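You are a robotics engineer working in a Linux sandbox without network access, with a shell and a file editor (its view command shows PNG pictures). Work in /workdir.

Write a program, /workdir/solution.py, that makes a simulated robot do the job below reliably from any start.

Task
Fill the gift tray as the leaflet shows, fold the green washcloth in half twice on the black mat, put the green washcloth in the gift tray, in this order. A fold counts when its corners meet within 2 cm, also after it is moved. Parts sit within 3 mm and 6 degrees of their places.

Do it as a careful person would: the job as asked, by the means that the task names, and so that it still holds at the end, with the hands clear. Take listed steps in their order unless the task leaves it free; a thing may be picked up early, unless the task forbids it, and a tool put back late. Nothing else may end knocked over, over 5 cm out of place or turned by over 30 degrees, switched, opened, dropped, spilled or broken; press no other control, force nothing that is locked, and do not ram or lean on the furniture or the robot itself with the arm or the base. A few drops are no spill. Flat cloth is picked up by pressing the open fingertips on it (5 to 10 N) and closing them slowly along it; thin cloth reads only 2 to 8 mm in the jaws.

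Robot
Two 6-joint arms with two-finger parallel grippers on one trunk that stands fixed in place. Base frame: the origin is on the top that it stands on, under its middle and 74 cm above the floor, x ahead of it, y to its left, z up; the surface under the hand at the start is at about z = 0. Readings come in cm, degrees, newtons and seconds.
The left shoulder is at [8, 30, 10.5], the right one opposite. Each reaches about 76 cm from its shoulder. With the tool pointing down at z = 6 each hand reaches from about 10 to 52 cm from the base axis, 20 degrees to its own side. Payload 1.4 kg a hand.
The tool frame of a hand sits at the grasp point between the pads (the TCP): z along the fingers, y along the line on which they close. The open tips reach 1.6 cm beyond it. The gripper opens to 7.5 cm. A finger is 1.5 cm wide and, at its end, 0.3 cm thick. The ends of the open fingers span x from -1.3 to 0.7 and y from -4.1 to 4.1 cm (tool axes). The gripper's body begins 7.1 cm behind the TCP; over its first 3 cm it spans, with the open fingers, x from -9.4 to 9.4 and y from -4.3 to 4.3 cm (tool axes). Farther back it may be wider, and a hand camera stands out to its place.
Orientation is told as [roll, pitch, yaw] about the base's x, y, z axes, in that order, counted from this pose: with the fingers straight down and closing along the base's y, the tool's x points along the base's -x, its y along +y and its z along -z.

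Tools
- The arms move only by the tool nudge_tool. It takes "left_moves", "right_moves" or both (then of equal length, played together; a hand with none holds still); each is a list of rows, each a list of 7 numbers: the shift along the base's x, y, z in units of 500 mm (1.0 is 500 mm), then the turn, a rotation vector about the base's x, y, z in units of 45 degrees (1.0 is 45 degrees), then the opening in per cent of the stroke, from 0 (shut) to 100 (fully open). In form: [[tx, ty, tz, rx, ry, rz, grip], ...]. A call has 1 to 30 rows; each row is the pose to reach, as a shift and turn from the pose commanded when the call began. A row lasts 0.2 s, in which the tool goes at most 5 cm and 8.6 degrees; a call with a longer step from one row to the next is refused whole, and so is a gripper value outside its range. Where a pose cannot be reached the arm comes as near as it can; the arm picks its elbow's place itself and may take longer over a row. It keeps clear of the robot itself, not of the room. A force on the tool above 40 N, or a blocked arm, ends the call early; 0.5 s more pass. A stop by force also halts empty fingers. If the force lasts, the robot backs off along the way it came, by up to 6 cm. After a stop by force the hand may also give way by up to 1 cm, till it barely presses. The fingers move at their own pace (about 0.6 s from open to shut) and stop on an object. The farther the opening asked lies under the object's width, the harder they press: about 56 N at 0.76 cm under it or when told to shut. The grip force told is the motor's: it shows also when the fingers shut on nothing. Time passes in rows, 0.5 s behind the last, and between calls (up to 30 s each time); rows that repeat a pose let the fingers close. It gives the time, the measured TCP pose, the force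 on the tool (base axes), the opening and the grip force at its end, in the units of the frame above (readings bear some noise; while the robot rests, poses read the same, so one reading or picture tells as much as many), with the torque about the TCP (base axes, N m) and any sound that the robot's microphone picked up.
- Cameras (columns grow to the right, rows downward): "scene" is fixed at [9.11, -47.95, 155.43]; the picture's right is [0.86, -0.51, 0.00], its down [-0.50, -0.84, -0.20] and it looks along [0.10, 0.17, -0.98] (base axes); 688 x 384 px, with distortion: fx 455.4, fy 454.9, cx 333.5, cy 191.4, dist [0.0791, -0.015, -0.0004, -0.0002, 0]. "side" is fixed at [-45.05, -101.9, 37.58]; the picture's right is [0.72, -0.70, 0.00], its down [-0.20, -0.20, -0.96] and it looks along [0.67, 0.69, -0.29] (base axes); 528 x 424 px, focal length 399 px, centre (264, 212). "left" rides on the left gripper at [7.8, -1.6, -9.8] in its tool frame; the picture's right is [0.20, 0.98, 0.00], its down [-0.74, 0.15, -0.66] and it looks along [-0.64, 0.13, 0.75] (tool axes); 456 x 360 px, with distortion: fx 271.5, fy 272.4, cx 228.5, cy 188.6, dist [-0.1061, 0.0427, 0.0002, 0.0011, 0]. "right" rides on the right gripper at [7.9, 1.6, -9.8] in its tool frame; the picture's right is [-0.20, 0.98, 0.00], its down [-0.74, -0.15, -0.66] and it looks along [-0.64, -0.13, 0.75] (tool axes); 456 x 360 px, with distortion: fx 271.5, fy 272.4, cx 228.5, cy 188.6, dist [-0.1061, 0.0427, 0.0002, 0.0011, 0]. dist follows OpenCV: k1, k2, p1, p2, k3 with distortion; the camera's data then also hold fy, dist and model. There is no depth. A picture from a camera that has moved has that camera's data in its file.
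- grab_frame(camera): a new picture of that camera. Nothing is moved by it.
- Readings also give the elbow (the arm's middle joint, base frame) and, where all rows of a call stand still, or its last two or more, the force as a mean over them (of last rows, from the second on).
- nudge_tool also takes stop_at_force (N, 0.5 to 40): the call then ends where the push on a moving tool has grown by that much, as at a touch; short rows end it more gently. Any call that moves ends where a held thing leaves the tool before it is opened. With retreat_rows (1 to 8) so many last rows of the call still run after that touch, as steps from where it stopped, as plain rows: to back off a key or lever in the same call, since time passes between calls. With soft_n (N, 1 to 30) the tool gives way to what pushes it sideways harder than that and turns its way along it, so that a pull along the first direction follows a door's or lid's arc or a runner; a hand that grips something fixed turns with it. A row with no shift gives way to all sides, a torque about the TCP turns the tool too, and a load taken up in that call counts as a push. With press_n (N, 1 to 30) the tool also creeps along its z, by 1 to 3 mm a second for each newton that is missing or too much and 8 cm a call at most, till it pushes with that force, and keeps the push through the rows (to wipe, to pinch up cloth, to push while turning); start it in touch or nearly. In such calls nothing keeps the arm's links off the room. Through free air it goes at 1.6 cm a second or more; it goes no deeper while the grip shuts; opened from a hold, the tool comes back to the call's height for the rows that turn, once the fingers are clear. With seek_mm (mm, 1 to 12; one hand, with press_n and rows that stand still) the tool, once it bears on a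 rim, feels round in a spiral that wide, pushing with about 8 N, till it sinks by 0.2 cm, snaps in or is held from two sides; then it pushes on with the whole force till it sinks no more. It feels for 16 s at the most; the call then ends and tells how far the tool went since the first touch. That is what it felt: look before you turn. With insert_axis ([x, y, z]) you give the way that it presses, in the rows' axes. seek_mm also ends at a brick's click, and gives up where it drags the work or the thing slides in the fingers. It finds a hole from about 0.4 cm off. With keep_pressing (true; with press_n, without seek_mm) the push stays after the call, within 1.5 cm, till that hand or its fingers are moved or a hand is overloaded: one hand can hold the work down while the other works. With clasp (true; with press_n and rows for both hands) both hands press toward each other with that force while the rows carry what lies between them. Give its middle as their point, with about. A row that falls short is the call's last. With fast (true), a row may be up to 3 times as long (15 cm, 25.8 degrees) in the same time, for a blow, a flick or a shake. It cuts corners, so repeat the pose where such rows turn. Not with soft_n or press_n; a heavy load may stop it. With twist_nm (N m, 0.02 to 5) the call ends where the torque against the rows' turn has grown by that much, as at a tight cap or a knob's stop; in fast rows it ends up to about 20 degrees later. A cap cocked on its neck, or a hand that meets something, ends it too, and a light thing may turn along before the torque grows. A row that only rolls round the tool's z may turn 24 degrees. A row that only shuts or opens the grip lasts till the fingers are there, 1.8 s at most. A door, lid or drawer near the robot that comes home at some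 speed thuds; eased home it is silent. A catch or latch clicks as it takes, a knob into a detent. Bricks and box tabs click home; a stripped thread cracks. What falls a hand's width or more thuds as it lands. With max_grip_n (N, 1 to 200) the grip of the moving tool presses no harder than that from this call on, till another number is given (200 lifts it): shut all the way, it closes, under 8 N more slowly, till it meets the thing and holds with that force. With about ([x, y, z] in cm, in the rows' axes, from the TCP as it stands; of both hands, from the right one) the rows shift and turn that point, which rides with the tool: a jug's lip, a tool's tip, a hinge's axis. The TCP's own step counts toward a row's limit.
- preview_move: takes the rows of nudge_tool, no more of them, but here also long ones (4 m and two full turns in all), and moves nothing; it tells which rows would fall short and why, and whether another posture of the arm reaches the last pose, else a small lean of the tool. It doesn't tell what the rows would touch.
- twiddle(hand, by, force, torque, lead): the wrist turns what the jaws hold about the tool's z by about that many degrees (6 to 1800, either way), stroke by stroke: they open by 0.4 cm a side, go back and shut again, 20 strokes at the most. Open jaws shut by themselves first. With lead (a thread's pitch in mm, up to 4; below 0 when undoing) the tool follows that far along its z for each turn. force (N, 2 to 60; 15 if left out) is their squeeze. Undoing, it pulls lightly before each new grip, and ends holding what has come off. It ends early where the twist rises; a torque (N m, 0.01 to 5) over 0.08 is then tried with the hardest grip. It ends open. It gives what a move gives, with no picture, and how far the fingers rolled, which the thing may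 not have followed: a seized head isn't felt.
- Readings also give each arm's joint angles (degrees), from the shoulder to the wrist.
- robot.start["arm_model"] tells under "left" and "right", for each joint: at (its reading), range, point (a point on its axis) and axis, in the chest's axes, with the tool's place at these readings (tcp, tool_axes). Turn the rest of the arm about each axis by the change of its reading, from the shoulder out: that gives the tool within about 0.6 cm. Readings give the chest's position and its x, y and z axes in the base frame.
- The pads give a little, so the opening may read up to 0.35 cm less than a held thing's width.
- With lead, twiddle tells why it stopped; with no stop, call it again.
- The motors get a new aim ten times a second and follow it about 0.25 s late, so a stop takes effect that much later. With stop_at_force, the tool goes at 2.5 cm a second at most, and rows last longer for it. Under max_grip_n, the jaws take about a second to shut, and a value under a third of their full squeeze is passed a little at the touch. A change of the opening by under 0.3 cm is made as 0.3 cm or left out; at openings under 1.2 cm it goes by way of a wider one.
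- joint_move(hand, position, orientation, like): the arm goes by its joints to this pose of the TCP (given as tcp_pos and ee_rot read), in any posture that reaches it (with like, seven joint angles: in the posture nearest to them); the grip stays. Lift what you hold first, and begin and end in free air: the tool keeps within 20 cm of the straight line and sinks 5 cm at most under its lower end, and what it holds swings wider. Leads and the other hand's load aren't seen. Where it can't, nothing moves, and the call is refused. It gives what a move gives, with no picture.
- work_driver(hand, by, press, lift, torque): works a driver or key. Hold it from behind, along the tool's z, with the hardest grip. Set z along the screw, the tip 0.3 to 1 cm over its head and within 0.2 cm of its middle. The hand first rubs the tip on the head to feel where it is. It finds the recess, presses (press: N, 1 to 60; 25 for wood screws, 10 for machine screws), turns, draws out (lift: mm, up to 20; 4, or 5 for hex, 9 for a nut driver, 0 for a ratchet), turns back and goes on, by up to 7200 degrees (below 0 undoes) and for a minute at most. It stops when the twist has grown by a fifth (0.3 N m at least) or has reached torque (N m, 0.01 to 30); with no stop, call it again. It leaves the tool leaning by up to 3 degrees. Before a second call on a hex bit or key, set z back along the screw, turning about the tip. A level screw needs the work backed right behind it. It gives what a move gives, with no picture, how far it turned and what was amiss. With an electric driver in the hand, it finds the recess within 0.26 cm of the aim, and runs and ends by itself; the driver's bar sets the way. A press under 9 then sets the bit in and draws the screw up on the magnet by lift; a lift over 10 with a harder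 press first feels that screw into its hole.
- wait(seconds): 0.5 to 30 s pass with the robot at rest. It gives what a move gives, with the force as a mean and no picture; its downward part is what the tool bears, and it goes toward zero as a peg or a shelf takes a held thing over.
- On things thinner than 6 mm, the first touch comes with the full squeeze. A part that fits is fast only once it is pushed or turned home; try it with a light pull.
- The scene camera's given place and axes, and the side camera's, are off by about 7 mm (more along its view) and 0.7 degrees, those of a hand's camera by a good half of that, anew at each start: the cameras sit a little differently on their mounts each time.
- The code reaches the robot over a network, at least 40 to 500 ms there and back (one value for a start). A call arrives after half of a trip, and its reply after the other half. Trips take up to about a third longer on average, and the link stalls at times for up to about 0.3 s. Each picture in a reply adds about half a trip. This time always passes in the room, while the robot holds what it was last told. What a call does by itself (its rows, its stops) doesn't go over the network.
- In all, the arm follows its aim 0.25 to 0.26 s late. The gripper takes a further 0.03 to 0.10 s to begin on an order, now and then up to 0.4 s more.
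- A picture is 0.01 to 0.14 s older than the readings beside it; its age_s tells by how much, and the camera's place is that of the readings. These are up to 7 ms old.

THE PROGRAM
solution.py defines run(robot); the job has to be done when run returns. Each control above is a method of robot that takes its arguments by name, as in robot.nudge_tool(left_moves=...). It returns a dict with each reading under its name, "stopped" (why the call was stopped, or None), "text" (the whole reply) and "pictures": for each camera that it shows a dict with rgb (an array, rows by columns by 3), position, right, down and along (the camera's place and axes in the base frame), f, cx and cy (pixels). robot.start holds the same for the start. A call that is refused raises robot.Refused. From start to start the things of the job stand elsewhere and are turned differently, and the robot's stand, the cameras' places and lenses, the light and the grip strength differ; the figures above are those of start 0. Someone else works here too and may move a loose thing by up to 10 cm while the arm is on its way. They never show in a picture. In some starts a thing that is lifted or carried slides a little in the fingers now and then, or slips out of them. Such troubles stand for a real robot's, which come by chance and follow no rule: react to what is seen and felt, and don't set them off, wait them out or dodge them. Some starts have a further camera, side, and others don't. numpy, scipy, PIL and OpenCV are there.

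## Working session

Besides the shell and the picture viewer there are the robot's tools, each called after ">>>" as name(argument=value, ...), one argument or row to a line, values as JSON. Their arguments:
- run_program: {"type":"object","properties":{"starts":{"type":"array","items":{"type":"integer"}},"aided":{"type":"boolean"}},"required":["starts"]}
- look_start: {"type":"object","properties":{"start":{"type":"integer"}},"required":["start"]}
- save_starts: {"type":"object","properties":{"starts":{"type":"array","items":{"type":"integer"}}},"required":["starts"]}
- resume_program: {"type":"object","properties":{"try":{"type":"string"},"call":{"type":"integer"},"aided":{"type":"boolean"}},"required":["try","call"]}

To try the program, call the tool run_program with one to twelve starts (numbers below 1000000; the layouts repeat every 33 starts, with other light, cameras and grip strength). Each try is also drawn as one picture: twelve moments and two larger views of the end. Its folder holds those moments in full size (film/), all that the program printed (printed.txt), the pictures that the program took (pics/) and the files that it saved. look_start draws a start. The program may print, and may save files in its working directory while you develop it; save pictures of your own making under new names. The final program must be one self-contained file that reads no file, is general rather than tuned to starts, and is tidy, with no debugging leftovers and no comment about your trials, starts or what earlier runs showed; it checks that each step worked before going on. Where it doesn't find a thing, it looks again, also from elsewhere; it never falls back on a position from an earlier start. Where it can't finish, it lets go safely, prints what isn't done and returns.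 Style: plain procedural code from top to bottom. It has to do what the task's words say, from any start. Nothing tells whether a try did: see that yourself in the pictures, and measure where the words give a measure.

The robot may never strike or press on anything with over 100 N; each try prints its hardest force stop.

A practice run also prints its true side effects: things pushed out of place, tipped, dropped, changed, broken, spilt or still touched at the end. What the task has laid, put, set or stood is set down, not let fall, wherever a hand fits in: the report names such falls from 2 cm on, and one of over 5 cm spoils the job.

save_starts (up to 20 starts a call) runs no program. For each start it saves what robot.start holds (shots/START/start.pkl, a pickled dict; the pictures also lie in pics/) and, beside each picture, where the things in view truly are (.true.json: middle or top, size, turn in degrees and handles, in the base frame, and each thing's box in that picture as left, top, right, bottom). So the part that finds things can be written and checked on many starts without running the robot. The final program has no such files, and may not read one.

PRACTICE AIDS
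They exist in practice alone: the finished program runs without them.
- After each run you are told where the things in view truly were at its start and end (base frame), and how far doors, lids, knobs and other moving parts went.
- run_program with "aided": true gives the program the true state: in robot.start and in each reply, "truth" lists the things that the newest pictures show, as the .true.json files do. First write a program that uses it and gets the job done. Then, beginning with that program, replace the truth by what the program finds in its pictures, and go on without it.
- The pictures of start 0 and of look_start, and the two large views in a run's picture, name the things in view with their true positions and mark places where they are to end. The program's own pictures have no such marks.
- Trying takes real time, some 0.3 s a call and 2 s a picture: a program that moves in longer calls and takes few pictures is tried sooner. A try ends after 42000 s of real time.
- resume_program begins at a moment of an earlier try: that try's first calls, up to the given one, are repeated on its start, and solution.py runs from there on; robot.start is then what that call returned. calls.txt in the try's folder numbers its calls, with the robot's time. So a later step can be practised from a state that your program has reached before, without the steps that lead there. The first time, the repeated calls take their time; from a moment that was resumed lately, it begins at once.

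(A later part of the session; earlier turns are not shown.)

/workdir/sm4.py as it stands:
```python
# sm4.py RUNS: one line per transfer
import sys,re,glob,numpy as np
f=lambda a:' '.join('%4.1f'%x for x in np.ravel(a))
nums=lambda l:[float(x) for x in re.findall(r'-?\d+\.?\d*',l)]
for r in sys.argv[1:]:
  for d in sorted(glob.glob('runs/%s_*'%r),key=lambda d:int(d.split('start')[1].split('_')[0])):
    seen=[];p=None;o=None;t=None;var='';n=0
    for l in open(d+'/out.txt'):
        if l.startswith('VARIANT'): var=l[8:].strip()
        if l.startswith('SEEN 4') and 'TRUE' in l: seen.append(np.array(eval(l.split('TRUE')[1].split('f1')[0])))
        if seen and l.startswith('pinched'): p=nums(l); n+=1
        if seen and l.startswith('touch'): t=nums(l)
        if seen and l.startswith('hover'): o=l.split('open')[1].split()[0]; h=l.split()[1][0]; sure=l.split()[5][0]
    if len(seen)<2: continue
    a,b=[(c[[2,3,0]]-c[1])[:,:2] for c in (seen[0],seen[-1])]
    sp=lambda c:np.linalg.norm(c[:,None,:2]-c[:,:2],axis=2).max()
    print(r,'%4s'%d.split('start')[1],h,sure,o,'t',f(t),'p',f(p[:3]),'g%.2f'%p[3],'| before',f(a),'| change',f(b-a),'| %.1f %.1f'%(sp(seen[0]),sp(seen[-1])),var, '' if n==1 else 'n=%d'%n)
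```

>>> run_program(
  starts=[209,242,275,308,222,255,288,321,354,277,283,205],
  aided=true,
)

```text
start 209: the program ran to its end; ended at 147 s after 92 calls; force stops 0; side effects: none; picture: runs/028_start209/film.png
truly, at the start (base frame, cm): votive glass middle [45.0, -70.2, 1.8], turned -4.0 degrees; pink votive candle middle [39.4, -58.7, 3.4], turned -59.0 degrees; votive glass middle [5.5, -47.8, 1.8], turned -130.0 degrees; cream votive candle middle [37.5, -51.3, 3.4], turned 83.0 degrees; votive glass middle [15.1, -52.8, 1.8], turned -149.0 degrees; purple votive candle middle [30.7, -61.0, 3.4], turned 167.0 degrees; votive glass middle [28.1, -71.2, 1.8], turned -75.0 degrees; blue votive candle middle [11.9, -64.5, 3.4], turned 26.0 degrees; green washcloth middle [30.2, 0.7, 0.6], its own corners [[14.9, 14.6, 0.6], [16.2, -13.5, 0.6], [44.6, -12.7, 0.6], [43.3, 15.4, 0.6]], 100% lying open; black mat top [29.8, 1.5, 0.3], turned -90.0 degrees; gift tray top [28.8, -28.4, 0.6], turned -90.0 degrees; probe thermometer middle [9.4, -80.0, 0.9], turned 0.0 degrees; jar lid middle [12.2, -88.8, 8.4], turned -150.0 degrees; candle jar middle [12.2, -88.8, 4.5], turned -150.0 degrees; gift tray middle [28.8, -32.0, 1.4], turned -90.0 degrees; copper tray middle [9.5, -89.5, 0.7], turned -88.0 degrees
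truly, at the end (base frame, cm): votive glass middle [45.0, -70.2, 1.8], turned -4.0 degrees; pink votive candle middle [39.4, -58.7, 3.4], turned -59.0 degrees; votive glass middle [5.5, -47.8, 1.8], turned -130.0 degrees; cream votive candle middle [37.5, -51.3, 3.4], turned 83.0 degrees; votive glass middle [15.1, -52.8, 1.8], turned -149.0 degrees; purple votive candle middle [30.7, -61.0, 3.4], turned 167.0 degrees; votive glass middle [28.1, -71.2, 1.8], turned -75.0 degrees; blue votive candle middle [11.9, -64.5, 3.4], turned 26.0 degrees; green washcloth middle [28.8, -27.6, 2.0], its own corners [[23.2, -34.1, 3.6], [23.4, -34.8, 0.9], [23.7, -35.8, 1.1], [23.8, -35.7, 1.8]], 26% lying open; black mat top [29.8, 1.5, 0.3], turned -90.0 degrees; gift tray top [28.8, -28.4, 0.6], turned -90.0 degrees; gift tray middle [28.8, -32.0, 1.4], turned -90.0 degrees; leaflet middle [56.7, -25.0, 13.3], turned -90.0 degrees; candle lid middle [72.8, -39.0, 8.2], turned 110.0 degrees; finished candle middle [72.8, -39.0, 4.3], turned 110.0 degrees

start 242: the program ran to its end; ended at 146 s after 94 calls; force stops 0; side effects: none; picture: runs/028_start242/film.png
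truly, at the start (base frame, cm): votive glass middle [45.0, -70.2, 1.8], turned -4.0 degrees; pink votive candle middle [39.4, -58.7, 3.4], turned -59.0 degrees; votive glass middle [5.5, -47.8, 1.8], turned -130.0 degrees; cream votive candle middle [37.5, -51.3, 3.4], turned 83.0 degrees; votive glass middle [15.1, -52.8, 1.8], turned -149.0 degrees; purple votive candle middle [30.7, -61.0, 3.4], turned 167.0 degrees; votive glass middle [28.1, -71.2, 1.8], turned -75.0 degrees; blue votive candle middle [11.9, -64.5, 3.4], turned 26.0 degrees; green washcloth middle [30.2, 0.7, 0.6], its own corners [[14.9, 14.6, 0.6], [16.2, -13.5, 0.6], [44.6, -12.7, 0.6], [43.3, 15.4, 0.6]], 100% lying open; black mat top [29.8, 1.5, 0.3], turned -90.0 degrees; gift tray top [28.8, -28.4, 0.6], turned -90.0 degrees; probe thermometer middle [9.4, -80.0, 0.9], turned 0.0 degrees; jar lid middle [12.2, -88.8, 8.4], turned -150.0 degrees; candle jar middle [12.2, -88.8, 4.5], turned -150.0 degrees; gift tray middle [28.8, -32.0, 1.4], turned -90.0 degrees; copper tray middle [9.5, -89.5, 0.7], turned -88.0 degrees
truly, at the end (base frame, cm): votive glass middle [45.0, -70.2, 1.8], turned -4.0 degrees; pink votive candle middle [39.4, -58.7, 3.4], turned -59.0 degrees; votive glass middle [5.5, -47.8, 1.8], turned -130.0 degrees; cream votive candle middle [37.5, -51.3, 3.4], turned 83.0 degrees; votive glass middle [15.1, -52.8, 1.8], turned -149.0 degrees; purple votive candle middle [30.7, -61.0, 3.4], turned 167.0 degrees; votive glass middle [28.1, -71.2, 1.8], turned -75.0 degrees; blue votive candle middle [11.9, -64.5, 3.4], turned 26.0 degrees; green washcloth middle [29.0, -27.3, 2.0], its own corners [[24.0, -34.2, 3.6], [23.6, -34.5, 0.9], [23.7, -35.2, 1.2],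 [24.4, -35.2, 1.7]], 27% lying open; black mat top [29.8, 1.5, 0.3], turned -90.0 degrees; gift tray top [28.8, -28.4, 0.6], turned -90.0 degrees; gift tray middle [28.8, -32.0, 1.4], turned -90.0 degrees; leaflet middle [56.7, -25.0, 13.3], turned -90.0 degrees; candle lid middle [72.8, -39.0, 8.2], turned 110.0 degrees; finished candle middle [72.8, -39.0, 4.3], turned 110.0 degrees

start 275: the program ran to its end; ended at 142 s after 91 calls; force stops 0; side effects: none; picture: runs/028_start275/film.png
truly, at the start (base frame, cm): votive glass middle [45.0, -70.2, 1.8], turned -4.0 degrees; pink votive candle middle [39.4, -58.7, 3.4], turned -59.0 degrees; votive glass middle [5.5, -47.8, 1.8], turned -130.0 degrees; cream votive candle middle [37.5, -51.3, 3.4], turned 83.0 degrees; votive glass middle [15.1, -52.8, 1.8], turned -149.0 degrees; purple votive candle middle [30.7, -61.0, 3.4], turned 167.0 degrees; votive glass middle [28.1, -71.2, 1.8], turned -75.0 degrees; blue votive candle middle [11.9, -64.5, 3.4], turned 26.0 degrees; green washcloth middle [30.2, 0.7, 0.6], its own corners [[14.9, 14.6, 0.6], [16.2, -13.5, 0.6], [44.6, -12.7, 0.6], [43.3, 15.4, 0.6]], 100% lying open; black mat top [29.8, 1.5, 0.3], turned -90.0 degrees; gift tray top [28.8, -28.4, 0.6], turned -90.0 degrees; probe thermometer middle [9.4, -80.0, 0.9], turned 0.0 degrees; jar lid middle [12.2, -88.8, 8.4], turned -150.0 degrees; candle jar middle [12.2, -88.8, 4.5], turned -150.0 degrees; gift tray middle [28.8, -32.0, 1.4], turned -90.0 degrees; copper tray middle [9.5, -89.5, 0.7], turned -88.0 degrees
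truly, at the end (base frame, cm): votive glass middle [45.0, -70.2, 1.8], turned -4.0 degrees; pink votive candle middle [39.4, -58.7, 3.4], turned -59.0 degrees; votive glass middle [5.5, -47.8, 1.8], turned -130.0 degrees; cream votive candle middle [37.5, -51.3, 3.4], turned 83.0 degrees; votive glass middle [15.1, -52.8, 1.8], turned -149.0 degrees; purple votive candle middle [30.7, -61.0, 3.4], turned 167.0 degrees; votive glass middle [28.1, -71.2, 1.8], turned -75.0 degrees; blue votive candle middle [11.9, -64.5, 3.4], turned 26.0 degrees; green washcloth middle [28.9, -27.4, 2.0], its own corners [[23.8, -33.8, 3.5], [23.5, -34.6, 0.9], [23.6, -35.3, 1.2], [24.4, -35.3, 1.7]], 26% lying open; black mat top [29.8, 1.5, 0.3], turned -90.0 degrees; gift tray top [28.8, -28.4, 0.6], turned -90.0 degrees; gift tray middle [28.8, -32.0, 1.4], turned -90.0 degrees; leaflet middle [56.7, -25.0, 13.3], turned -90.0 degrees; candle lid middle [72.8, -39.0, 8.2], turned 110.0 degrees

start 308: the program ran to its end; ended at 147 s after 91 calls; force stops 0; side effects: none; picture: runs/028_start308/film.png
truly, at the start (base frame, cm): votive glass middle [45.0, -70.2, 1.8], turned -4.0 degrees; pink votive candle middle [39.4, -58.7, 3.4], turned -59.0 degrees; votive glass middle [5.5, -47.8, 1.8], turned -130.0 degrees; cream votive candle middle [37.5, -51.3, 3.4], turned 83.0 degrees; votive glass middle [15.1, -52.8, 1.8], turned -149.0 degrees; purple votive candle middle [30.7, -61.0, 3.4], turned 167.0 degrees; votive glass middle [28.1, -71.2, 1.8], turned -75.0 degrees; blue votive candle middle [11.9, -64.5, 3.4], turned 26.0 degrees; green washcloth middle [30.2, 0.7, 0.6], its own corners [[14.9, 14.6, 0.6], [16.2, -13.5, 0.6], [44.6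, -12.7, 0.6], [43.3, 15.4, 0.6]], 100% lying open; black mat top [29.8, 1.5, 0.3], turned -90.0 degrees; gift tray top [28.8, -28.4, 0.6], turned -90.0 degrees; probe thermometer middle [9.4, -80.0, 0.9], turned 0.0 degrees; jar lid middle [12.2, -88.8, 8.4], turned -150.0 degrees; candle jar middle [12.2, -88.8, 4.5], turned -150.0 degrees; gift tray middle [28.8, -32.0, 1.4], turned -90.0 degrees; copper tray middle [9.5, -89.5, 0.7], turned -88.0 degrees
truly, at the end (base frame, cm): votive glass middle [45.0, -70.2, 1.8], turned -4.0 degrees; pink votive candle middle [39.4, -58.7, 3.4], turned -59.0 degrees; votive glass middle [5.5, -47.8, 1.8], turned -130.0 degrees; cream votive candle middle [37.5, -51.3, 3.4], turned 83.0 degrees; votive glass middle [15.1, -52.8, 1.8], turned -149.0 degrees; purple votive candle middle [30.7, -61.0, 3.4], turned 167.0 degrees; votive glass middle [28.1, -71.2, 1.8], turned -75.0 degrees; blue votive candle middle [11.9, -64.5, 3.4], turned 26.0 degrees; green washcloth middle [29.0, -26.9, 2.0], its own corners [[23.6, -33.9, 3.5], [23.8, -34.2, 0.9], [23.6, -34.8, 1.2], [24.4, -34.9, 1.8]], 26% lying open; black mat top [29.8, 1.5, 0.3], turned -90.0 degrees; gift tray top [28.8, -28.4, 0.6], turned -90.0 degrees; gift tray middle [28.8, -32.0, 1.4], turned -90.0 degrees; leaflet middle [56.7, -25.0, 13.3], turned -90.0 degrees; candle lid middle [72.8, -39.0, 8.2], turned 110.0 degrees

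start 222: the program ran to its end; ended at 152 s after 96 calls; force stops 0; side effects: none; picture: runs/028_start222/film.png
truly, at the start (base frame, cm): votive glass middle [41.0, -30.2, 1.8], turned -65.0 degrees; pink votive candle middle [24.4, -38.7, 3.4], turned -125.0 degrees; votive glass middle [58.9, -28.3, 1.8], turned 29.0 degrees; cream votive candle middle [9.3, -12.8, 3.4], turned 41.0 degrees; votive glass middle [33.8, -42.2, 1.8], turned 137.0 degrees; purple votive candle middle [50.1, -20.2, 3.4], turned 82.0 degrees; votive glass middle [41.8, -22.2, 1.8], turned 89.0 degrees; blue votive candle middle [26.7, -23.9, 3.4], turned -41.0 degrees; green washcloth middle [30.2, 30.5, 0.6], its own corners [[15.0, 44.4, 0.6], [16.2, 16.3, 0.6], [44.5, 17.1, 0.6], [43.4, 45.2, 0.6]], 100% lying open; black mat top [29.8, 31.5, 0.3], turned -90.0 degrees; gift tray top [28.8, 1.6, 0.6], turned -90.0 degrees; gift tray middle [28.8, -2.0, 1.4], turned -90.0 degrees; leaflet middle [56.7, 5.0, 13.3], turned -90.0 degrees; waxed wick middle [72.0, -30.7, 6.5], turned 90.0 degrees; waxed wick middle [72.0, -25.9, 6.5], turned 90.0 degrees; waxed wick middle [72.0, -35.5, 6.5], turned 90.0 degrees
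truly, at the end (base frame, cm): votive glass middle [41.0, -30.2, 1.8], turned -65.0 degrees; pink votive candle middle [24.4, -38.7, 3.4], turned -125.0 degrees; votive glass middle [58.9, -28.3, 1.8], turned 29.0 degrees; cream votive candle middle [9.3, -12.8, 3.4], turned 41.0 degrees; votive glass middle [33.8, -42.2, 1.8], turned 137.0 degrees; purple votive candle middle [50.1, -20.2, 3.4], turned 82.0 degrees; votive glass middle [41.8, -22.2, 1.8], turned 89.0 degrees; blue votive candle middle [28.5, -30.7, 3.4], turned -39.0 degrees; green washcloth middle [29.4, 3.4, 2.0], its own corners [[24.4, -3.6, 3.9], [23.9, -3.8, 0.9], [23.8, -4.6, 1.3], [24.5, -4.8, 1.7]], 27% lying open; black mat top [29.8, 31.5, 0.3], turned -90.0 degrees; gift tray top [28.8, 1.6, 0.6], turned -90.0 degrees; gift tray middle [28.8, -2.0, 1.4], turned -90.0 degrees; leaflet middle [56.7, 5.0, 13.3], turned -90.0 degrees; candle lid middle [72.8, -9.0, 8.2], turned 110.0 degrees; finished candle middle [72.8, -9.0, 4.3], turned 110.0 degrees; waxed wick middle [72.0, -25.9, 6.5], turned 90.0 degrees

start 255: the program ran to its end; ended at 139 s after 92 calls; force stops 0; side effects: none; picture: runs/028_start255/film.png
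truly, at the start (base frame, cm): votive glass middle [41.0, -30.2, 1.8], turned -65.0 degrees; pink votive candle middle [24.4, -38.7, 3.4], turned -125.0 degrees; votive glass middle [58.9, -28.3, 1.8], turned 29.0 degrees; cream votive candle middle [9.3, -12.8, 3.4], turned 41.0 degrees; votive glass middle [33.8, -42.2, 1.8], turned 137.0 degrees; purple votive candle middle [50.1, -20.2, 3.4], turned 82.0 degrees; votive glass middle [41.8, -22.2, 1.8], turned 89.0 degrees; blue votive candle middle [26.7, -23.9, 3.4], turned -41.0 degrees; green washcloth middle [30.2, 30.5, 0.6], its own corners [[15.0, 44.4, 0.6], [16.2, 16.3, 0.6], [44.5, 17.1, 0.6], [43.4, 45.2, 0.6]], 100% lying open; black mat top [29.8, 31.5, 0.3], turned -90.0 degrees; gift tray top [28.8, 1.6, 0.6], turned -90.0 degrees; gift tray middle [28.8, -2.0, 1.4], turned -90.0 degrees; leaflet middle [56.7, 5.0, 13.3], turned -90.0 degrees; waxed wick middle [72.0, -30.7, 6.5], turned 90.0 degrees; waxed wick middle [72.0, -25.9, 6.5], turned 90.0 degrees; waxed wick middle [72.0, -35.5, 6.5], turned 90.0 degrees
truly, at the end (base frame, cm): votive glass middle [41.0, -30.2, 1.8], turned -65.0 degrees; pink votive candle middle [24.4, -38.7, 3.4], turned -125.0 degrees; votive glass middle [58.9, -28.3, 1.8], turned 29.0 degrees; cream votive candle middle [9.3, -12.8, 3.4], turned 41.0 degrees; votive glass middle [33.8, -42.2, 1.8], turned 137.0 degrees; purple votive candle middle [50.1, -20.2, 3.4], turned 82.0 degrees; votive glass middle [41.8, -22.2, 1.8], turned 89.0 degrees; blue votive candle middle [26.7, -23.9, 3.4], turned -41.0 degrees; green washcloth middle [29.0, 3.5, 2.0], its own corners [[23.8, -3.2, 3.2], [24.0, -4.1, 0.9], [23.4, -4.1, 1.8], [24.4, -4.8, 1.8]], 27%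 lying open; black mat top [29.8, 31.5, 0.3], turned -90.0 degrees; gift tray top [28.8, 1.6, 0.6], turned -90.0 degrees; gift tray middle [28.8, -2.0, 1.4], turned -90.0 degrees; leaflet middle [56.7, 5.0, 13.3], turned -90.0 degrees; candle lid middle [72.8, -9.0, 8.2], turned 110.0 degrees; waxed wick middle [72.0, -25.9, 6.5], turned 90.0 degrees

start 288: the program ran to its end; ended at 243 s after 121 calls; force stops 0; side effects: none; picture: runs/028_start288/film.png
truly, at the start (base frame, cm): votive glass middle [41.0, -30.2, 1.8], turned -65.0 degrees; pink votive candle middle [24.4, -38.7, 3.4], turned -125.0 degrees; votive glass middle [58.9, -28.3, 1.8], turned 29.0 degrees; cream votive candle middle [9.3, -12.8, 3.4], turned 41.0 degrees; votive glass middle [33.8, -42.2, 1.8], turned 137.0 degrees; purple votive candle middle [50.1, -20.2, 3.4], turned 82.0 degrees; votive glass middle [41.8, -22.2, 1.8], turned 89.0 degrees; blue votive candle middle [26.7, -23.9, 3.4], turned -41.0 degrees; green washcloth middle [30.2, 30.5, 0.6], its own corners [[15.0, 44.4, 0.6], [16.2, 16.3, 0.6], [44.5, 17.1, 0.6], [43.4, 45.2, 0.6]], 100% lying open; black mat top [29.8, 31.5, 0.3], turned -90.0 degrees; gift tray top [28.8, 1.6, 0.6], turned -90.0 degrees; gift tray middle [28.8, -2.0, 1.4], turned -90.0 degrees; leaflet middle [56.7, 5.0, 13.3], turned -90.0 degrees; waxed wick middle [72.0, -30.7, 6.5], turned 90.0 degrees; waxed wick middle [72.0, -25.9, 6.5], turned 90.0 degrees; waxed wick middle [72.0, -35.5, 6.5], turned 90.0 degrees
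truly, at the end (base frame, cm): votive glass middle [41.0, -30.2, 1.8], turned -65.0 degrees; pink votive candle middle [24.4, -38.7, 3.4], turned -125.0 degrees; votive glass middle [58.9, -28.3, 1.8], turned 29.0 degrees; cream votive candle middle [9.3, -12.8, 3.4], turned 41.0 degrees; votive glass middle [33.8, -42.2, 1.8], turned 137.0 degrees; purple votive candle middle [50.1, -20.2, 3.4], turned 82.0 degrees; votive glass middle [41.8, -22.2, 1.8], turned 89.0 degrees; blue votive candle middle [26.7, -23.9, 3.4], turned -41.0 degrees; green washcloth middle [29.3, 3.2, 2.1], its own corners [[23.8, -3.6, 3.3], [25.2, -4.3, 0.9], [23.8, -4.8, 1.3], [24.6, -5.3, 1.7]], 27% lying open; black mat top [29.8, 31.5, 0.3], turned -90.0 degrees; gift tray top [28.8, 1.6, 0.6], turned -90.0 degrees; gift tray middle [28.8, -2.0, 1.4], turned -90.0 degrees; leaflet middle [56.7, 5.0, 13.3], turned -90.0 degrees; candle lid middle [72.8, -9.0, 8.2], turned 110.0 degrees; finished candle middle [72.8, -9.0, 4.3], turned 110.0 degrees; waxed wick middle [72.0, -25.9, 6.5], turned 90.0 degrees

start 321: the program ran to its end; ended at 187 s after 93 calls; force stops 0; side effects: none; picture: runs/028_start321/film.png
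truly, at the start (base frame, cm): votive glass middle [41.0, -30.2, 1.8], turned -65.0 degrees; pink votive candle middle [24.4, -38.7, 3.4], turned -125.0 degrees; votive glass middle [58.9, -28.3, 1.8], turned 29.0 degrees; cream votive candle middle [9.3, -12.8, 3.4], turned 41.0 degrees; votive glass middle [33.8, -42.2, 1.8], turned 137.0 degrees; purple votive candle middle [50.1, -20.2, 3.4], turned 82.0 degrees; votive glass middle [41.8, -22.2, 1.8], turned 89.0 degrees; blue votive candle middle [26.7, -23.9, 3.4], turned -41.0 degrees; green washcloth middle [30.2, 30.5, 0.6], its own corners [[15.0, 44.4, 0.6], [16.2, 16.3, 0.6], [44.5, 17.1, 0.6], [43.4, 45.2, 0.6]], 100% lying open; black mat top [29.8, 31.5, 0.3], turned -90.0 degrees; gift tray top [28.8, 1.6, 0.6], turned -90.0 degrees; gift tray middle [28.8, -2.0, 1.4], turned -90.0 degrees; leaflet middle [56.7, 5.0, 13.3], turned -90.0 degrees; waxed wick middle [72.0, -30.7, 6.5], turned 90.0 degrees; waxed wick middle [72.0, -25.9, 6.5], turned 90.0 degrees; waxed wick middle [72.0, -35.5, 6.5], turned 90.0 degrees
truly, at the end (base frame, cm): votive glass middle [41.0, -30.2, 1.8], turned -65.0 degrees; pink votive candle middle [24.4, -38.7, 3.4], turned -125.0 degrees; votive glass middle [58.9, -28.3, 1.8], turned 29.0 degrees; cream votive candle middle [9.3, -12.8, 3.4], turned 41.0 degrees; votive glass middle [33.8, -42.2, 1.8], turned 137.0 degrees; purple votive candle middle [50.1, -20.2, 3.4], turned 82.0 degrees; votive glass middle [41.8, -22.2, 1.8], turned 89.0 degrees; blue votive candle middle [26.7, -23.9, 3.4], turned -41.0 degrees; green washcloth middle [29.3, 3.6, 2.0], its own corners [[24.1, -3.8, 3.4], [24.3, -3.8, 0.9], [23.8, -4.1, 1.6], [24.4, -4.5, 2.1]], 26%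 lying open; black mat top [29.8, 31.5, 0.3], turned -90.0 degrees; gift tray top [28.8, 1.6, 0.6], turned -90.0 degrees; gift tray middle [28.8, -2.0, 1.4], turned -90.0 degrees; leaflet middle [56.7, 5.0, 13.3], turned -90.0 degrees; finished candle middle [72.8, -9.0, 4.3], turned 110.0 degrees; waxed wick middle [72.0, -25.9, 6.5], turned 90.0 degrees

start 354: the program ran to its end; ended at 173 s after 92 calls; force stops 0; side effects: none; picture: runs/028_start354/film.png
truly, at the start (base frame, cm): votive glass middle [41.0, -30.2, 1.8], turned -65.0 degrees; pink votive candle middle [24.4, -38.7, 3.4], turned -125.0 degrees; votive glass middle [58.9, -28.3, 1.8], turned 29.0 degrees; cream votive candle middle [9.3, -12.8, 3.4], turned 41.0 degrees; votive glass middle [33.8, -42.2, 1.8], turned 137.0 degrees; purple votive candle middle [50.1, -20.2, 3.4], turned 82.0 degrees; votive glass middle [41.8, -22.2, 1.8], turned 89.0 degrees; blue votive candle middle [26.7, -23.9, 3.4], turned -41.0 degrees; green washcloth middle [30.2, 30.5, 0.6], its own corners [[15.0, 44.4, 0.6], [16.2, 16.3, 0.6], [44.5, 17.1, 0.6], [43.4, 45.2, 0.6]], 100% lying open; black mat top [29.8, 31.5, 0.3], turned -90.0 degrees; gift tray top [28.8, 1.6, 0.6], turned -90.0 degrees; gift tray middle [28.8, -2.0, 1.4], turned -90.0 degrees; leaflet middle [56.7, 5.0, 13.3], turned -90.0 degrees; waxed wick middle [72.0, -30.7, 6.5], turned 90.0 degrees; waxed wick middle [72.0, -25.9, 6.5], turned 90.0 degrees; waxed wick middle [72.0, -35.5, 6.5], turned 90.0 degrees
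truly, at the end (base frame, cm): votive glass middle [41.0, -30.2, 1.8], turned -65.0 degrees; pink votive candle middle [24.4, -38.7, 3.4], turned -125.0 degrees; votive glass middle [58.9, -28.3, 1.8], turned 29.0 degrees; cream votive candle middle [9.3, -12.8, 3.4], turned 41.0 degrees; votive glass middle [33.8, -42.2, 1.8], turned 137.0 degrees; purple votive candle middle [50.1, -20.2, 3.4], turned 82.0 degrees; votive glass middle [41.8, -22.2, 1.8], turned 89.0 degrees; blue votive candle middle [26.7, -23.9, 3.4], turned -41.0 degrees; green washcloth middle [29.3, 3.0, 2.1], its own corners [[24.2, -3.7, 3.3], [24.2, -4.0, 0.9], [23.4, -4.7, 1.3], [24.3, -5.1, 1.5]], 27% lying open; black mat top [29.8, 31.5, 0.3], turned -90.0 degrees; gift tray top [28.8, 1.6, 0.6], turned -90.0 degrees; gift tray middle [28.8, -2.0, 1.4], turned -90.0 degrees; leaflet middle [56.7, 5.0, 13.3], turned -90.0 degrees; candle lid middle [72.8, -9.0, 8.2], turned 110.0 degrees; finished candle middle [72.8, -9.0, 4.3], turned 110.0 degrees; waxed wick middle [72.0, -25.9, 6.5], turned 90.0 degrees

start 277: the program ran to its end; ended at 168 s after 89 calls; force stops 0; side effects: none; picture: runs/028_start277/film.png
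truly, at the start (base frame, cm): votive glass middle [11.4, -13.8, 1.8], turned 115.0 degrees; pink votive candle middle [21.2, -30.0, 3.4], turned 126.0 degrees; votive glass middle [27.4, -20.6, 1.8], turned 86.0 degrees; cream votive candle middle [40.4, -20.9, 3.4], turned -73.0 degrees; votive glass middle [54.9, -22.4, 1.8], turned 16.0 degrees; purple votive candle middle [33.2, -41.9, 3.4], turned 178.0 degrees; votive glass middle [31.2, -30.9, 1.8], turned 52.0 degrees; blue votive candle middle [22.0, -37.7, 3.4], turned 178.0 degrees; green washcloth middle [29.9, 31.4, 0.6], its own corners [[14.9, 45.6, 0.6], [15.6, 17.5, 0.6], [44.0, 17.7, 0.6], [43.3, 45.8, 0.6]], 100% lying open; black mat top [29.8, 31.5, 0.3], turned -90.0 degrees; gift tray top [28.8, 1.6, 0.6], turned -90.0 degrees; leaflet middle [56.3, 6.6, 13.3], turned -91.0 degrees; gift tray middle [28.8, -2.0, 1.4], turned -90.0 degrees; waxed wick middle [72.0, -30.7, 6.5], turned 90.0 degrees; waxed wick middle [72.0, -25.9, 6.5], turned 90.0 degrees; waxed wick middle [72.0, -35.5, 6.5], turned 90.0 degrees
truly, at the end (base frame, cm): votive glass middle [11.4, -13.8, 1.8], turned 115.0 degrees; pink votive candle middle [21.2, -30.0, 3.4], turned 126.0 degrees; votive glass middle [27.4, -20.6, 1.8], turned 86.0 degrees; cream votive candle middle [40.4, -20.9, 3.4], turned -73.0 degrees; votive glass middle [54.9, -22.4, 1.8], turned 16.0 degrees; purple votive candle middle [33.2, -41.9, 3.4], turned 178.0 degrees; votive glass middle [31.2, -30.9, 1.8], turned 52.0 degrees; blue votive candle middle [22.0, -37.7, 3.4], turned 178.0 degrees; green washcloth middle [29.5, 3.1, 2.0], its own corners [[24.3, -4.1, 3.2], [23.9, -4.0, 0.9], [23.6, -4.5, 1.5], [24.2, -5.0, 1.7]],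 26% lying open; black mat top [29.8, 31.5, 0.3], turned -90.0 degrees; gift tray top [28.8, 1.6, 0.6], turned -90.0 degrees; gift tray middle [28.8, -2.0, 1.4], turned -90.0 degrees; leaflet middle [56.3, 6.6, 13.3], turned -91.0 degrees; finished candle middle [72.8, -9.0, 4.3], turned 110.0 degrees; waxed wick middle [72.0, -25.9, 6.5], turned 90.0 degrees

start 283: the program ran to its end; ended at 146 s after 91 calls; force stops 0; side effects: none; picture: runs/028_start283/film.png
truly, at the start (base frame, cm): votive glass middle [35.7, -24.2, 1.8], turned 9.0 degrees; pink votive candle middle [19.0, -39.6, 3.4], turned 53.0 degrees; votive glass middle [44.7, -40.7, 1.8], turned -91.0 degrees; cream votive candle middle [49.3, -26.6, 3.4], turned 111.0 degrees; votive glass middle [24.9, -22.3, 1.8], turned 18.0 degrees; purple votive candle middle [16.7, -24.6, 3.4], turned 151.0 degrees; votive glass middle [11.7, -13.1, 1.8], turned 172.0 degrees; blue votive candle middle [-4.0, -13.9, 3.4], turned -118.0 degrees; green washcloth middle [29.9, 31.4, 0.6], its own corners [[14.9, 45.6, 0.6], [15.6, 17.5, 0.6], [44.0, 17.7, 0.6], [43.3, 45.8, 0.6]], 100% lying open; black mat top [29.8, 31.5, 0.3], turned -90.0 degrees; gift tray top [28.8, 1.6, 0.6], turned -90.0 degrees; gift tray middle [28.8, -2.0, 1.4], turned -90.0 degrees; leaflet middle [56.7, 5.0, 13.3], turned -90.0 degrees; waxed wick middle [72.0, -30.7, 6.5], turned 90.0 degrees; waxed wick middle [72.0, -25.9, 6.5], turned 90.0 degrees; waxed wick middle [72.0, -35.5, 6.5], turned 90.0 degrees
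truly, at the end (base frame, cm): votive glass middle [35.7, -24.2, 1.8], turned 9.0 degrees; pink votive candle middle [19.0, -39.6, 3.4], turned 53.0 degrees; votive glass middle [44.7, -40.7, 1.8], turned -91.0 degrees; cream votive candle middle [49.3, -26.6, 3.4], turned 111.0 degrees; votive glass middle [24.9, -22.3, 1.8], turned 18.0 degrees; purple votive candle middle [16.7, -24.6, 3.4], turned 151.0 degrees; votive glass middle [11.7, -13.1, 1.8], turned 172.0 degrees; blue votive candle middle [-4.0, -13.9, 3.4], turned -118.0 degrees; green washcloth middle [29.0, 3.5, 1.9], its own corners [[24.2, -2.8, 3.5], [24.0, -4.6, 0.9], [23.9, -4.6, 1.6], [25.0, -5.1, 1.8]], 27% lying open; black mat top [29.8, 31.5, 0.3], turned -90.0 degrees; gift tray top [28.8, 1.6, 0.6], turned -90.0 degrees; gift tray middle [28.8, -2.0, 1.4], turned -90.0 degrees; leaflet middle [56.7, 5.0, 13.3], turned -90.0 degrees; waxed wick middle [72.0, -25.9, 6.5], turned 90.0 degrees

start 205: the program ran to its end; ended at 139 s after 90 calls; force stops 0; side effects: none; picture: runs/028_start205/film.png
truly, at the start (base frame, cm): votive glass middle [7.6, -49.4, 1.8], turned 15.0 degrees; pink votive candle middle [24.3, -59.5, 3.4], turned -118.0 degrees; votive glass middle [12.1, -61.0, 1.8], turned 4.0 degrees; cream votive candle middle [12.7, -69.1, 3.4], turned -143.0 degrees; votive glass middle [36.8, -55.9, 1.8], turned 22.0 degrees; purple votive candle middle [45.4, -64.7, 3.4], turned 74.0 degrees; votive glass middle [44.8, -55.3, 1.8], turned 179.0 degrees; blue votive candle middle [32.1, -69.5, 3.4], turned -28.0 degrees; green washcloth middle [29.9, 1.4, 0.6], its own corners [[14.9, 15.6, 0.6], [15.6, -12.5, 0.6], [44.0, -12.3, 0.6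], [43.3, 15.8, 0.6]], 100% lying open; black mat top [29.8, 1.5, 0.3], turned -90.0 degrees; gift tray top [28.8, -28.4, 0.6], turned -90.0 degrees; probe thermometer middle [9.4, -80.0, 0.9], turned 0.0 degrees; jar lid middle [12.2, -88.8, 8.4], turned -150.0 degrees; candle jar middle [12.2, -88.8, 4.5], turned -150.0 degrees; copper tray middle [9.5, -89.5, 0.7], turned -88.0 degrees; plastic beaker middle [4.9, -90.0, 3.5], turned -58.0 degrees
truly, at the end (base frame, cm): votive glass middle [7.6, -49.4, 1.8], turned 15.0 degrees; pink votive candle middle [24.3, -59.5, 3.4], turned -118.0 degrees; votive glass middle [12.1, -61.0, 1.8], turned 4.0 degrees; cream votive candle middle [12.7, -69.1, 3.4], turned -143.0 degrees; votive glass middle [36.8, -55.9, 1.8], turned 22.0 degrees; purple votive candle middle [45.4, -64.7, 3.4], turned 74.0 degrees; votive glass middle [44.8, -55.3, 1.8], turned 179.0 degrees; blue votive candle middle [32.1, -69.5, 3.4], turned -28.0 degrees; green washcloth middle [29.1, -27.5, 1.9], its own corners [[23.5, -34.0, 3.6], [23.2, -34.6, 0.9], [22.8, -34.5, 1.7], [24.0, -35.4, 1.5]], 27% lying open; black mat top [29.8, 1.5, 0.3], turned -90.0 degrees; gift tray top [28.8, -28.4, 0.6], turned -90.0 degrees; gift tray middle [28.8, -32.0, 1.4], turned -90.0 degrees; leaflet middle [56.7, -25.0, 13.3], turned -90.0 degrees
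```

```bash
cd /workdir; python3 sm.py 028 c; python3 sm6.py 028; echo; python3 sm5.py 028; echo; python3 sm4.py 028
```

```text
205 g0.53/0.53 F1(0.2 -0.6|-0.1 -0.2) g0.69 [0.5 0.5|-0.2 -0.1|0.4 -1.0]=1.5 g1.12 [0.3 0.6|-0.4 0.1|0.8 -0.8]=1.5
209 g0.34/0.37 F1(-0.2 -0.9|0.3 -0.4) g0.58 [0.6 0.3|0.1 -0.4|0.1 -0.6]=1.0 g1.12 [-0.2 0.7|0.3 -1.0|0.4 -0.9]=1.8
222 g0.57/0.62 F1(0.0 -0.9|0.0 -0.2) g0.88 [1.3 0.0|-0.1 -0.3|0.7 -1.1]=1.4 g1.14 [0.5 0.2|-0.1 -0.8|0.6 -1.0]=1.2
242 g0.33/0.36 F1(0.0 -0.9|0.2 -0.3) g0.75 [1.0 0.3|0.1 -0.3|0.6 -0.7]=1.1 g1.11 [0.4 0.3|0.1 -0.7|0.8 -0.7]=1.1
255 g0.37/0.34 F1(0.0 -0.7|-0.1 0.1) g0.61 [0.5 0.9|-0.2 0.1|0.6 -0.7]=1.6 g1.18 [-0.2 0.9|-0.6 0.0|0.4 -0.7]=1.7
275 g0.35/0.35 F1(0.1 -0.8|0.0 -0.3) g0.76 [0.7 0.6|-0.1 -0.3|0.6 -0.7]=1.3 g1.13 [0.3 0.8|0.1 -0.7|0.9 -0.7]=1.6
277 g0.36/0.34 F1(-0.2 -1.0|0.1 -0.5) g0.77 [0.7 0.3|-0.1 -0.2|0.3 -0.9]=1.3 g1.13 [0.4 -0.1|-0.3 -0.5|0.3 -1.0]=1.0
283 g0.36/0.33 F1(0.2 -1.1|0.5 0.4) g0.72 [0.9 2.6|0.2 0.3|0.9 -0.2]=2.8 g1.17 [0.2 1.8|-0.1 0.0|1.0 -0.5]=2.4
288 g0.36/0.25 g0.65/0.61 F1(0.0 -0.8|-1.0 -0.1) g0.86 [-0.3 0.4|-1.1 -0.1|-0.5 -0.7]=1.1 g1.12 [-1.4 0.7|-1.4 -0.5|-0.6 -1.0]=1.9
308 g0.33/0.53 F1(-0.1 -1.0|0.1 0.1) g0.78 [0.7 0.7|0.0 0.0|0.4 -0.3]=1.0 g1.1 [-0.2 0.3|-0.2 -0.6|0.6 -0.7]=1.3
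321 g0.36/0.55 F1(0.2 -0.8|0.1 0.3) g0.8 [0.5 0.7|-0.1 0.2|0.3 -0.3]=1.0 g1.1 [-0.2 0.0|-0.5 -0.3|0.1 -0.7]=0.8
354 g0.55/0.33 F1(0.0 -0.7|-0.6 -0.1) g0.78 [0.5 0.6|-0.7 -0.1|0.0 -0.9]=1.6 g1.18 [0.0 0.3|-0.8 -0.7|0.1 -1.1]=1.4
028  205 g 0.53 0.33 off -0.1 spring  0.1  0.1 down  2.4 -1.0  0.7 ->  0.2 -0.6  1.3 || g 0.53 0.36 off -0.1 spring -0.0 -0.1 down  2.6  0.3  0.6 -> -0.1 -0.2  1.0
028  209 g 0.34 0.34 off -0.1 spring  0.2  0.2 down  2.4 -1.1  0.7 -> -0.2 -0.9  1.2 || g 0.37 0.34 off -0.1 spring  0.2  0.0 down  2.6  0.0  0.6 ->  0.3 -0.4  1.1
028  222 g 0.57 0.52 off -0.1 spring -0.2 -0.1 down  2.5 -0.9  0.8 ->  0.0 -0.9  1.3 || g 0.62 0.34 off -0.1 spring  0.0 -0.2 down  3.2  1.5  1.5 ->  0.0 -0.2  1.2
028  242 g 0.33 0.33 off -0.0 spring  0.1  0.0 down  2.5 -1.2  0.7 ->  0.0 -0.9  1.3 || g 0.36 0.36 off  0.0 spring -0.1 -0.1 down  2.6  0.3  0.7 ->  0.2 -0.3  1.1
028  255 g 0.37 0.36 off -0.2 spring  0.1 -0.1 down  2.5 -0.8  0.7 ->  0.0 -0.7  1.3 || g 0.34 0.33 off -0.0 spring  0.1 -0.1 down  3.1  1.6  1.3 -> -0.1  0.1  1.1
028  275 g 0.35 0.32 off -0.2 spring  0.1  0.2 down  2.6 -1.1  0.7 ->  0.1 -0.8  1.2 || g 0.35 0.35 off -0.2 spring -0.0 -0.1 down  2.4  0.1  0.6 ->  0.0 -0.3  1.0
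028  277 g 0.36 0.36 off -0.1 spring -0.0  0.1 down  2.4 -1.1  0.8 -> -0.2 -1.0  1.2 || g 0.34 0.34 off  0.1 spring -0.0 -0.2 down  3.3  1.3  1.3 ->  0.1 -0.5  1.0
028  283 g 0.36 0.36 off -0.2 spring  0.0 -0.1 down  2.5 -1.2  0.7 ->  0.2 -1.1  1.4 || g 0.33 0.30 off -0.0 spring -0.1 -0.2 down  3.2  1.7  1.1 ->  0.5  0.4  1.7
028  288 g 0.65 0.36 off -0.1 spring  0.3  0.1 down  2.6 -1.0  0.9 ->  0.0 -0.8  1.3 || g 0.61 0.61 off -0.1 spring -0.1 -0.3 down  3.0  2.2  2.3 -> -1.0 -0.1  0.3
028  308 g 0.33 0.33 off -0.1 spring  0.1  0.1 down  2.6 -1.2  0.7 -> -0.1 -1.0  1.2 || g 0.53 0.35 off -0.1 spring  0.0 -0.1 down  2.6  0.4  0.7 ->  0.1  0.1  1.2
028  321 g 0.36 0.36 off -0.1 spring  0.1  0.0 down  2.3 -0.9  0.6 ->  0.2 -0.8  1.4 || g 0.55 0.30 off -0.1 spring -0.1 -0.2 down  2.8  1.6  1.0 ->  0.1  0.3  1.4
028  354 g 0.55 0.37 off -0.1 spring  0.1 -0.1 down  2.4 -0.9  0.6 ->  0.0 -0.7  1.3 || g 0.33 0.33 off -0.2 spring  0.1 -0.1 down  2.9  1.3  1.2 -> -0.6 -0.1  1.1

028  205 F1  0.2 -0.6 p  0.0  0.5  0.4 g 0.69 0.63 0.63 | c1  0.0  0.0 | -0.2 -0.1 |  0.4 -1.0 |  0.5  0.5 | sides 12.6 13.2 13.4 13.7 False [1.64 0.04 0.  ] 
028  209 F1 -0.2 -0.9 p -0.1  0.5  0.4 g 0.58 0.54 0.54 | c1  0.0  0.0 |  0.1 -0.4 |  0.1 -0.6 |  0.6  0.3 | sides 12.9 13.5 13.4 13.9 False [ 2.77 -0.26  0.  ] 
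028  222 F1  0.0 -0.9 p -0.1  0.6  0.6 g 0.88 0.70 0.70 | c1  0.0  0.0 | -0.1 -0.3 |  0.7 -1.1 |  1.3  0.0 | sides 13.4 13.1 14.3 14.1 False [1.8 0.1 0. ] 
028  242 F1  0.0 -0.9 p  0.1  0.5  0.4 g 0.75 0.69 0.69 | c1  0.0  0.0 |  0.1 -0.3 |  0.6 -0.7 |  1.0  0.3 | sides 12.7 13.5 13.6 14.1 False [ 2.1 -0.   0. ] 
028  255 F1  0.0 -0.7 p -0.0  0.8  0.7 g 0.61 0.53 0.53 | c1  0.0  0.0 | -0.2  0.1 |  0.6 -0.7 |  0.5  0.9 | sides 13.5 13.0 14.0 13.7 False [2.  0.1 0. ] 
028  275 F1  0.1 -0.8 p -0.2  0.5  0.4 g 0.76 0.73 0.73 | c1  0.0  0.0 | -0.1 -0.3 |  0.6 -0.7 |  0.7  0.6 | sides 12.7 13.5 13.4 14.0 False [ 2.3 -0.   0. ] 
028  277 F1 -0.2 -1.0 p  0.1  0.8  0.6 g 0.77 0.67 0.67 | c1  0.0  0.0 | -0.1 -0.2 |  0.3 -0.9 |  0.7  0.3 | sides 13.7 13.2 14.2 14.0 False [1.6 0.4 0. ] 
028  283 F1  0.2 -1.1 p  0.2  0.8  0.6 g 0.72 0.45 0.45 | c1  0.0  0.0 |  0.2  0.3 |  0.9 -0.2 |  0.9  2.6 | sides 14.0 13.3 14.2 13.3 False [1.77 0.04 0.  ] 
028  288 F1  0.0 -0.8 p  0.1  0.5  0.5 g 0.86 0.76 0.76 | c1  0.0  0.0 | -1.1 -0.1 | -0.5 -0.7 | -0.3  0.4 | sides 13.4 13.6 13.8 14.5 False [2.07 0.04 0.  ] 
028  308 F1 -0.1 -1.0 p -0.1  0.5  0.5 g 0.78 0.72 0.72 | c1  0.0  0.0 |  0.0  0.0 |  0.4 -0.3 |  0.7  0.7 | sides 12.8 13.6 13.3 13.9 False [1.77 0.04 0.  ] 
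028  321 F1  0.2 -0.8 p  0.0  0.6  0.7 g 0.80 0.70 0.70 | c1  0.0  0.0 | -0.1  0.2 |  0.3 -0.3 |  0.5  0.7 | sides 13.6 12.9 13.7 13.5 False [ 1.9 -0.   0. ] 
028  354 F1  0.0 -0.7 p -0.0  0.8  0.6 g 0.78 0.70 0.70 | c1  0.0  0.0 | -0.7 -0.1 |  0.0 -0.9 |  0.5  0.6 | sides 13.5 13.5 14.4 14.1 False [1.6 0.1 0. ] 

028  205 r T 6.50+0.0 t -0.1 -0.1  0.3 p  0.2 -0.2  1.3 g1.12 | before -0.2 -0.1  0.4 -1.0  0.5  0.5 | change -0.2  0.2  0.4  0.2 -0.2  0.1 | 1.5 1.5  
028  209 r T 5.75+0.8 t -0.1  0.1  0.3 p  0.6  0.3  1.2 g1.12 | before  0.1 -0.4  0.1 -0.6  0.6  0.3 | change  0.2 -0.6  0.3 -0.3 -0.8  0.4 | 1.0 1.8  
028  222 l F 5.65+0.8 t  0.1 -0.1  0.3 p  0.5 -0.5  1.4 g1.14 | before -0.1 -0.3  0.7 -1.1  1.3  0.0 | change  0.0 -0.5 -0.1  0.1 -0.8  0.2 | 1.4 1.2  
028  242 r T 5.80+0.8 t -0.1 -0.1  0.2 p  0.7 -0.0  1.1 g1.11 | before  0.1 -0.3  0.6 -0.7  1.0  0.3 | change -0.0 -0.4  0.2 -0.0 -0.6 -0.0 | 1.1 1.1  
028  255 l F 5.65+0.8 t  0.0 -0.1  0.3 p  0.4 -0.4  1.3 g1.18 | before -0.2  0.1  0.6 -0.7  0.5  0.9 | change -0.4 -0.1 -0.2  0.0 -0.7  0.0 | 1.6 1.7  
028  275 r T 5.80+0.8 t -0.1 -0.1  0.2 p  0.5  0.2  1.2 g1.13 | before -0.1 -0.3  0.6 -0.7  0.7  0.6 | change  0.2 -0.4  0.3  0.0 -0.4  0.2 | 1.3 1.6  
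028  277 l F 6.30+0.0 t -0.1  0.0  0.4 p  0.0 -0.7  1.5 g1.13 | before -0.1 -0.2  0.3 -0.9  0.7  0.3 | change -0.2 -0.3  0.0 -0.1 -0.3 -0.4 | 1.3 1.0  
028  283 l F 6.50+0.0 t -0.0  0.1  0.4 p  0.4 -0.7  1.2 g1.17 | before  0.2  0.3  0.9 -0.2  0.9  2.6 | change -0.3 -0.3  0.1 -0.3 -0.7 -0.8 | 2.8 2.4  
028  288 l T 5.65+0.8 t  0.1 -0.1  0.3 p  0.7 -0.3  1.2 g1.12 | before -1.1 -0.1 -0.5 -0.7 -0.3  0.4 | change -0.3 -0.4 -0.1 -0.3 -1.1  0.3 | 1.1 1.9  
028  308 r T 5.80+0.8 t -0.1 -0.0  0.3 p  0.6  0.0  1.2 g1.10 | before  0.0  0.0  0.4 -0.3  0.7  0.7 | change -0.2 -0.6  0.2 -0.4 -0.9 -0.4 | 1.0 1.3  
028  321 l T 5.65+0.8 t  0.0 -0.1  0.4 p  0.4 -0.7  1.2 g1.10 | before -0.1  0.2  0.3 -0.3  0.5  0.7 | change -0.4 -0.5 -0.2 -0.4 -0.7 -0.7 | 1.0 0.8  
028  354 l T 5.65+0.8 t  0.1 -0.0  0.3 p  0.7 -0.4  1.2 g1.18 | before -0.7 -0.1  0.0 -0.9  0.5  0.6 | change -0.1 -0.6  0.1 -0.2 -0.5 -0.3 | 1.6 1.4  
```

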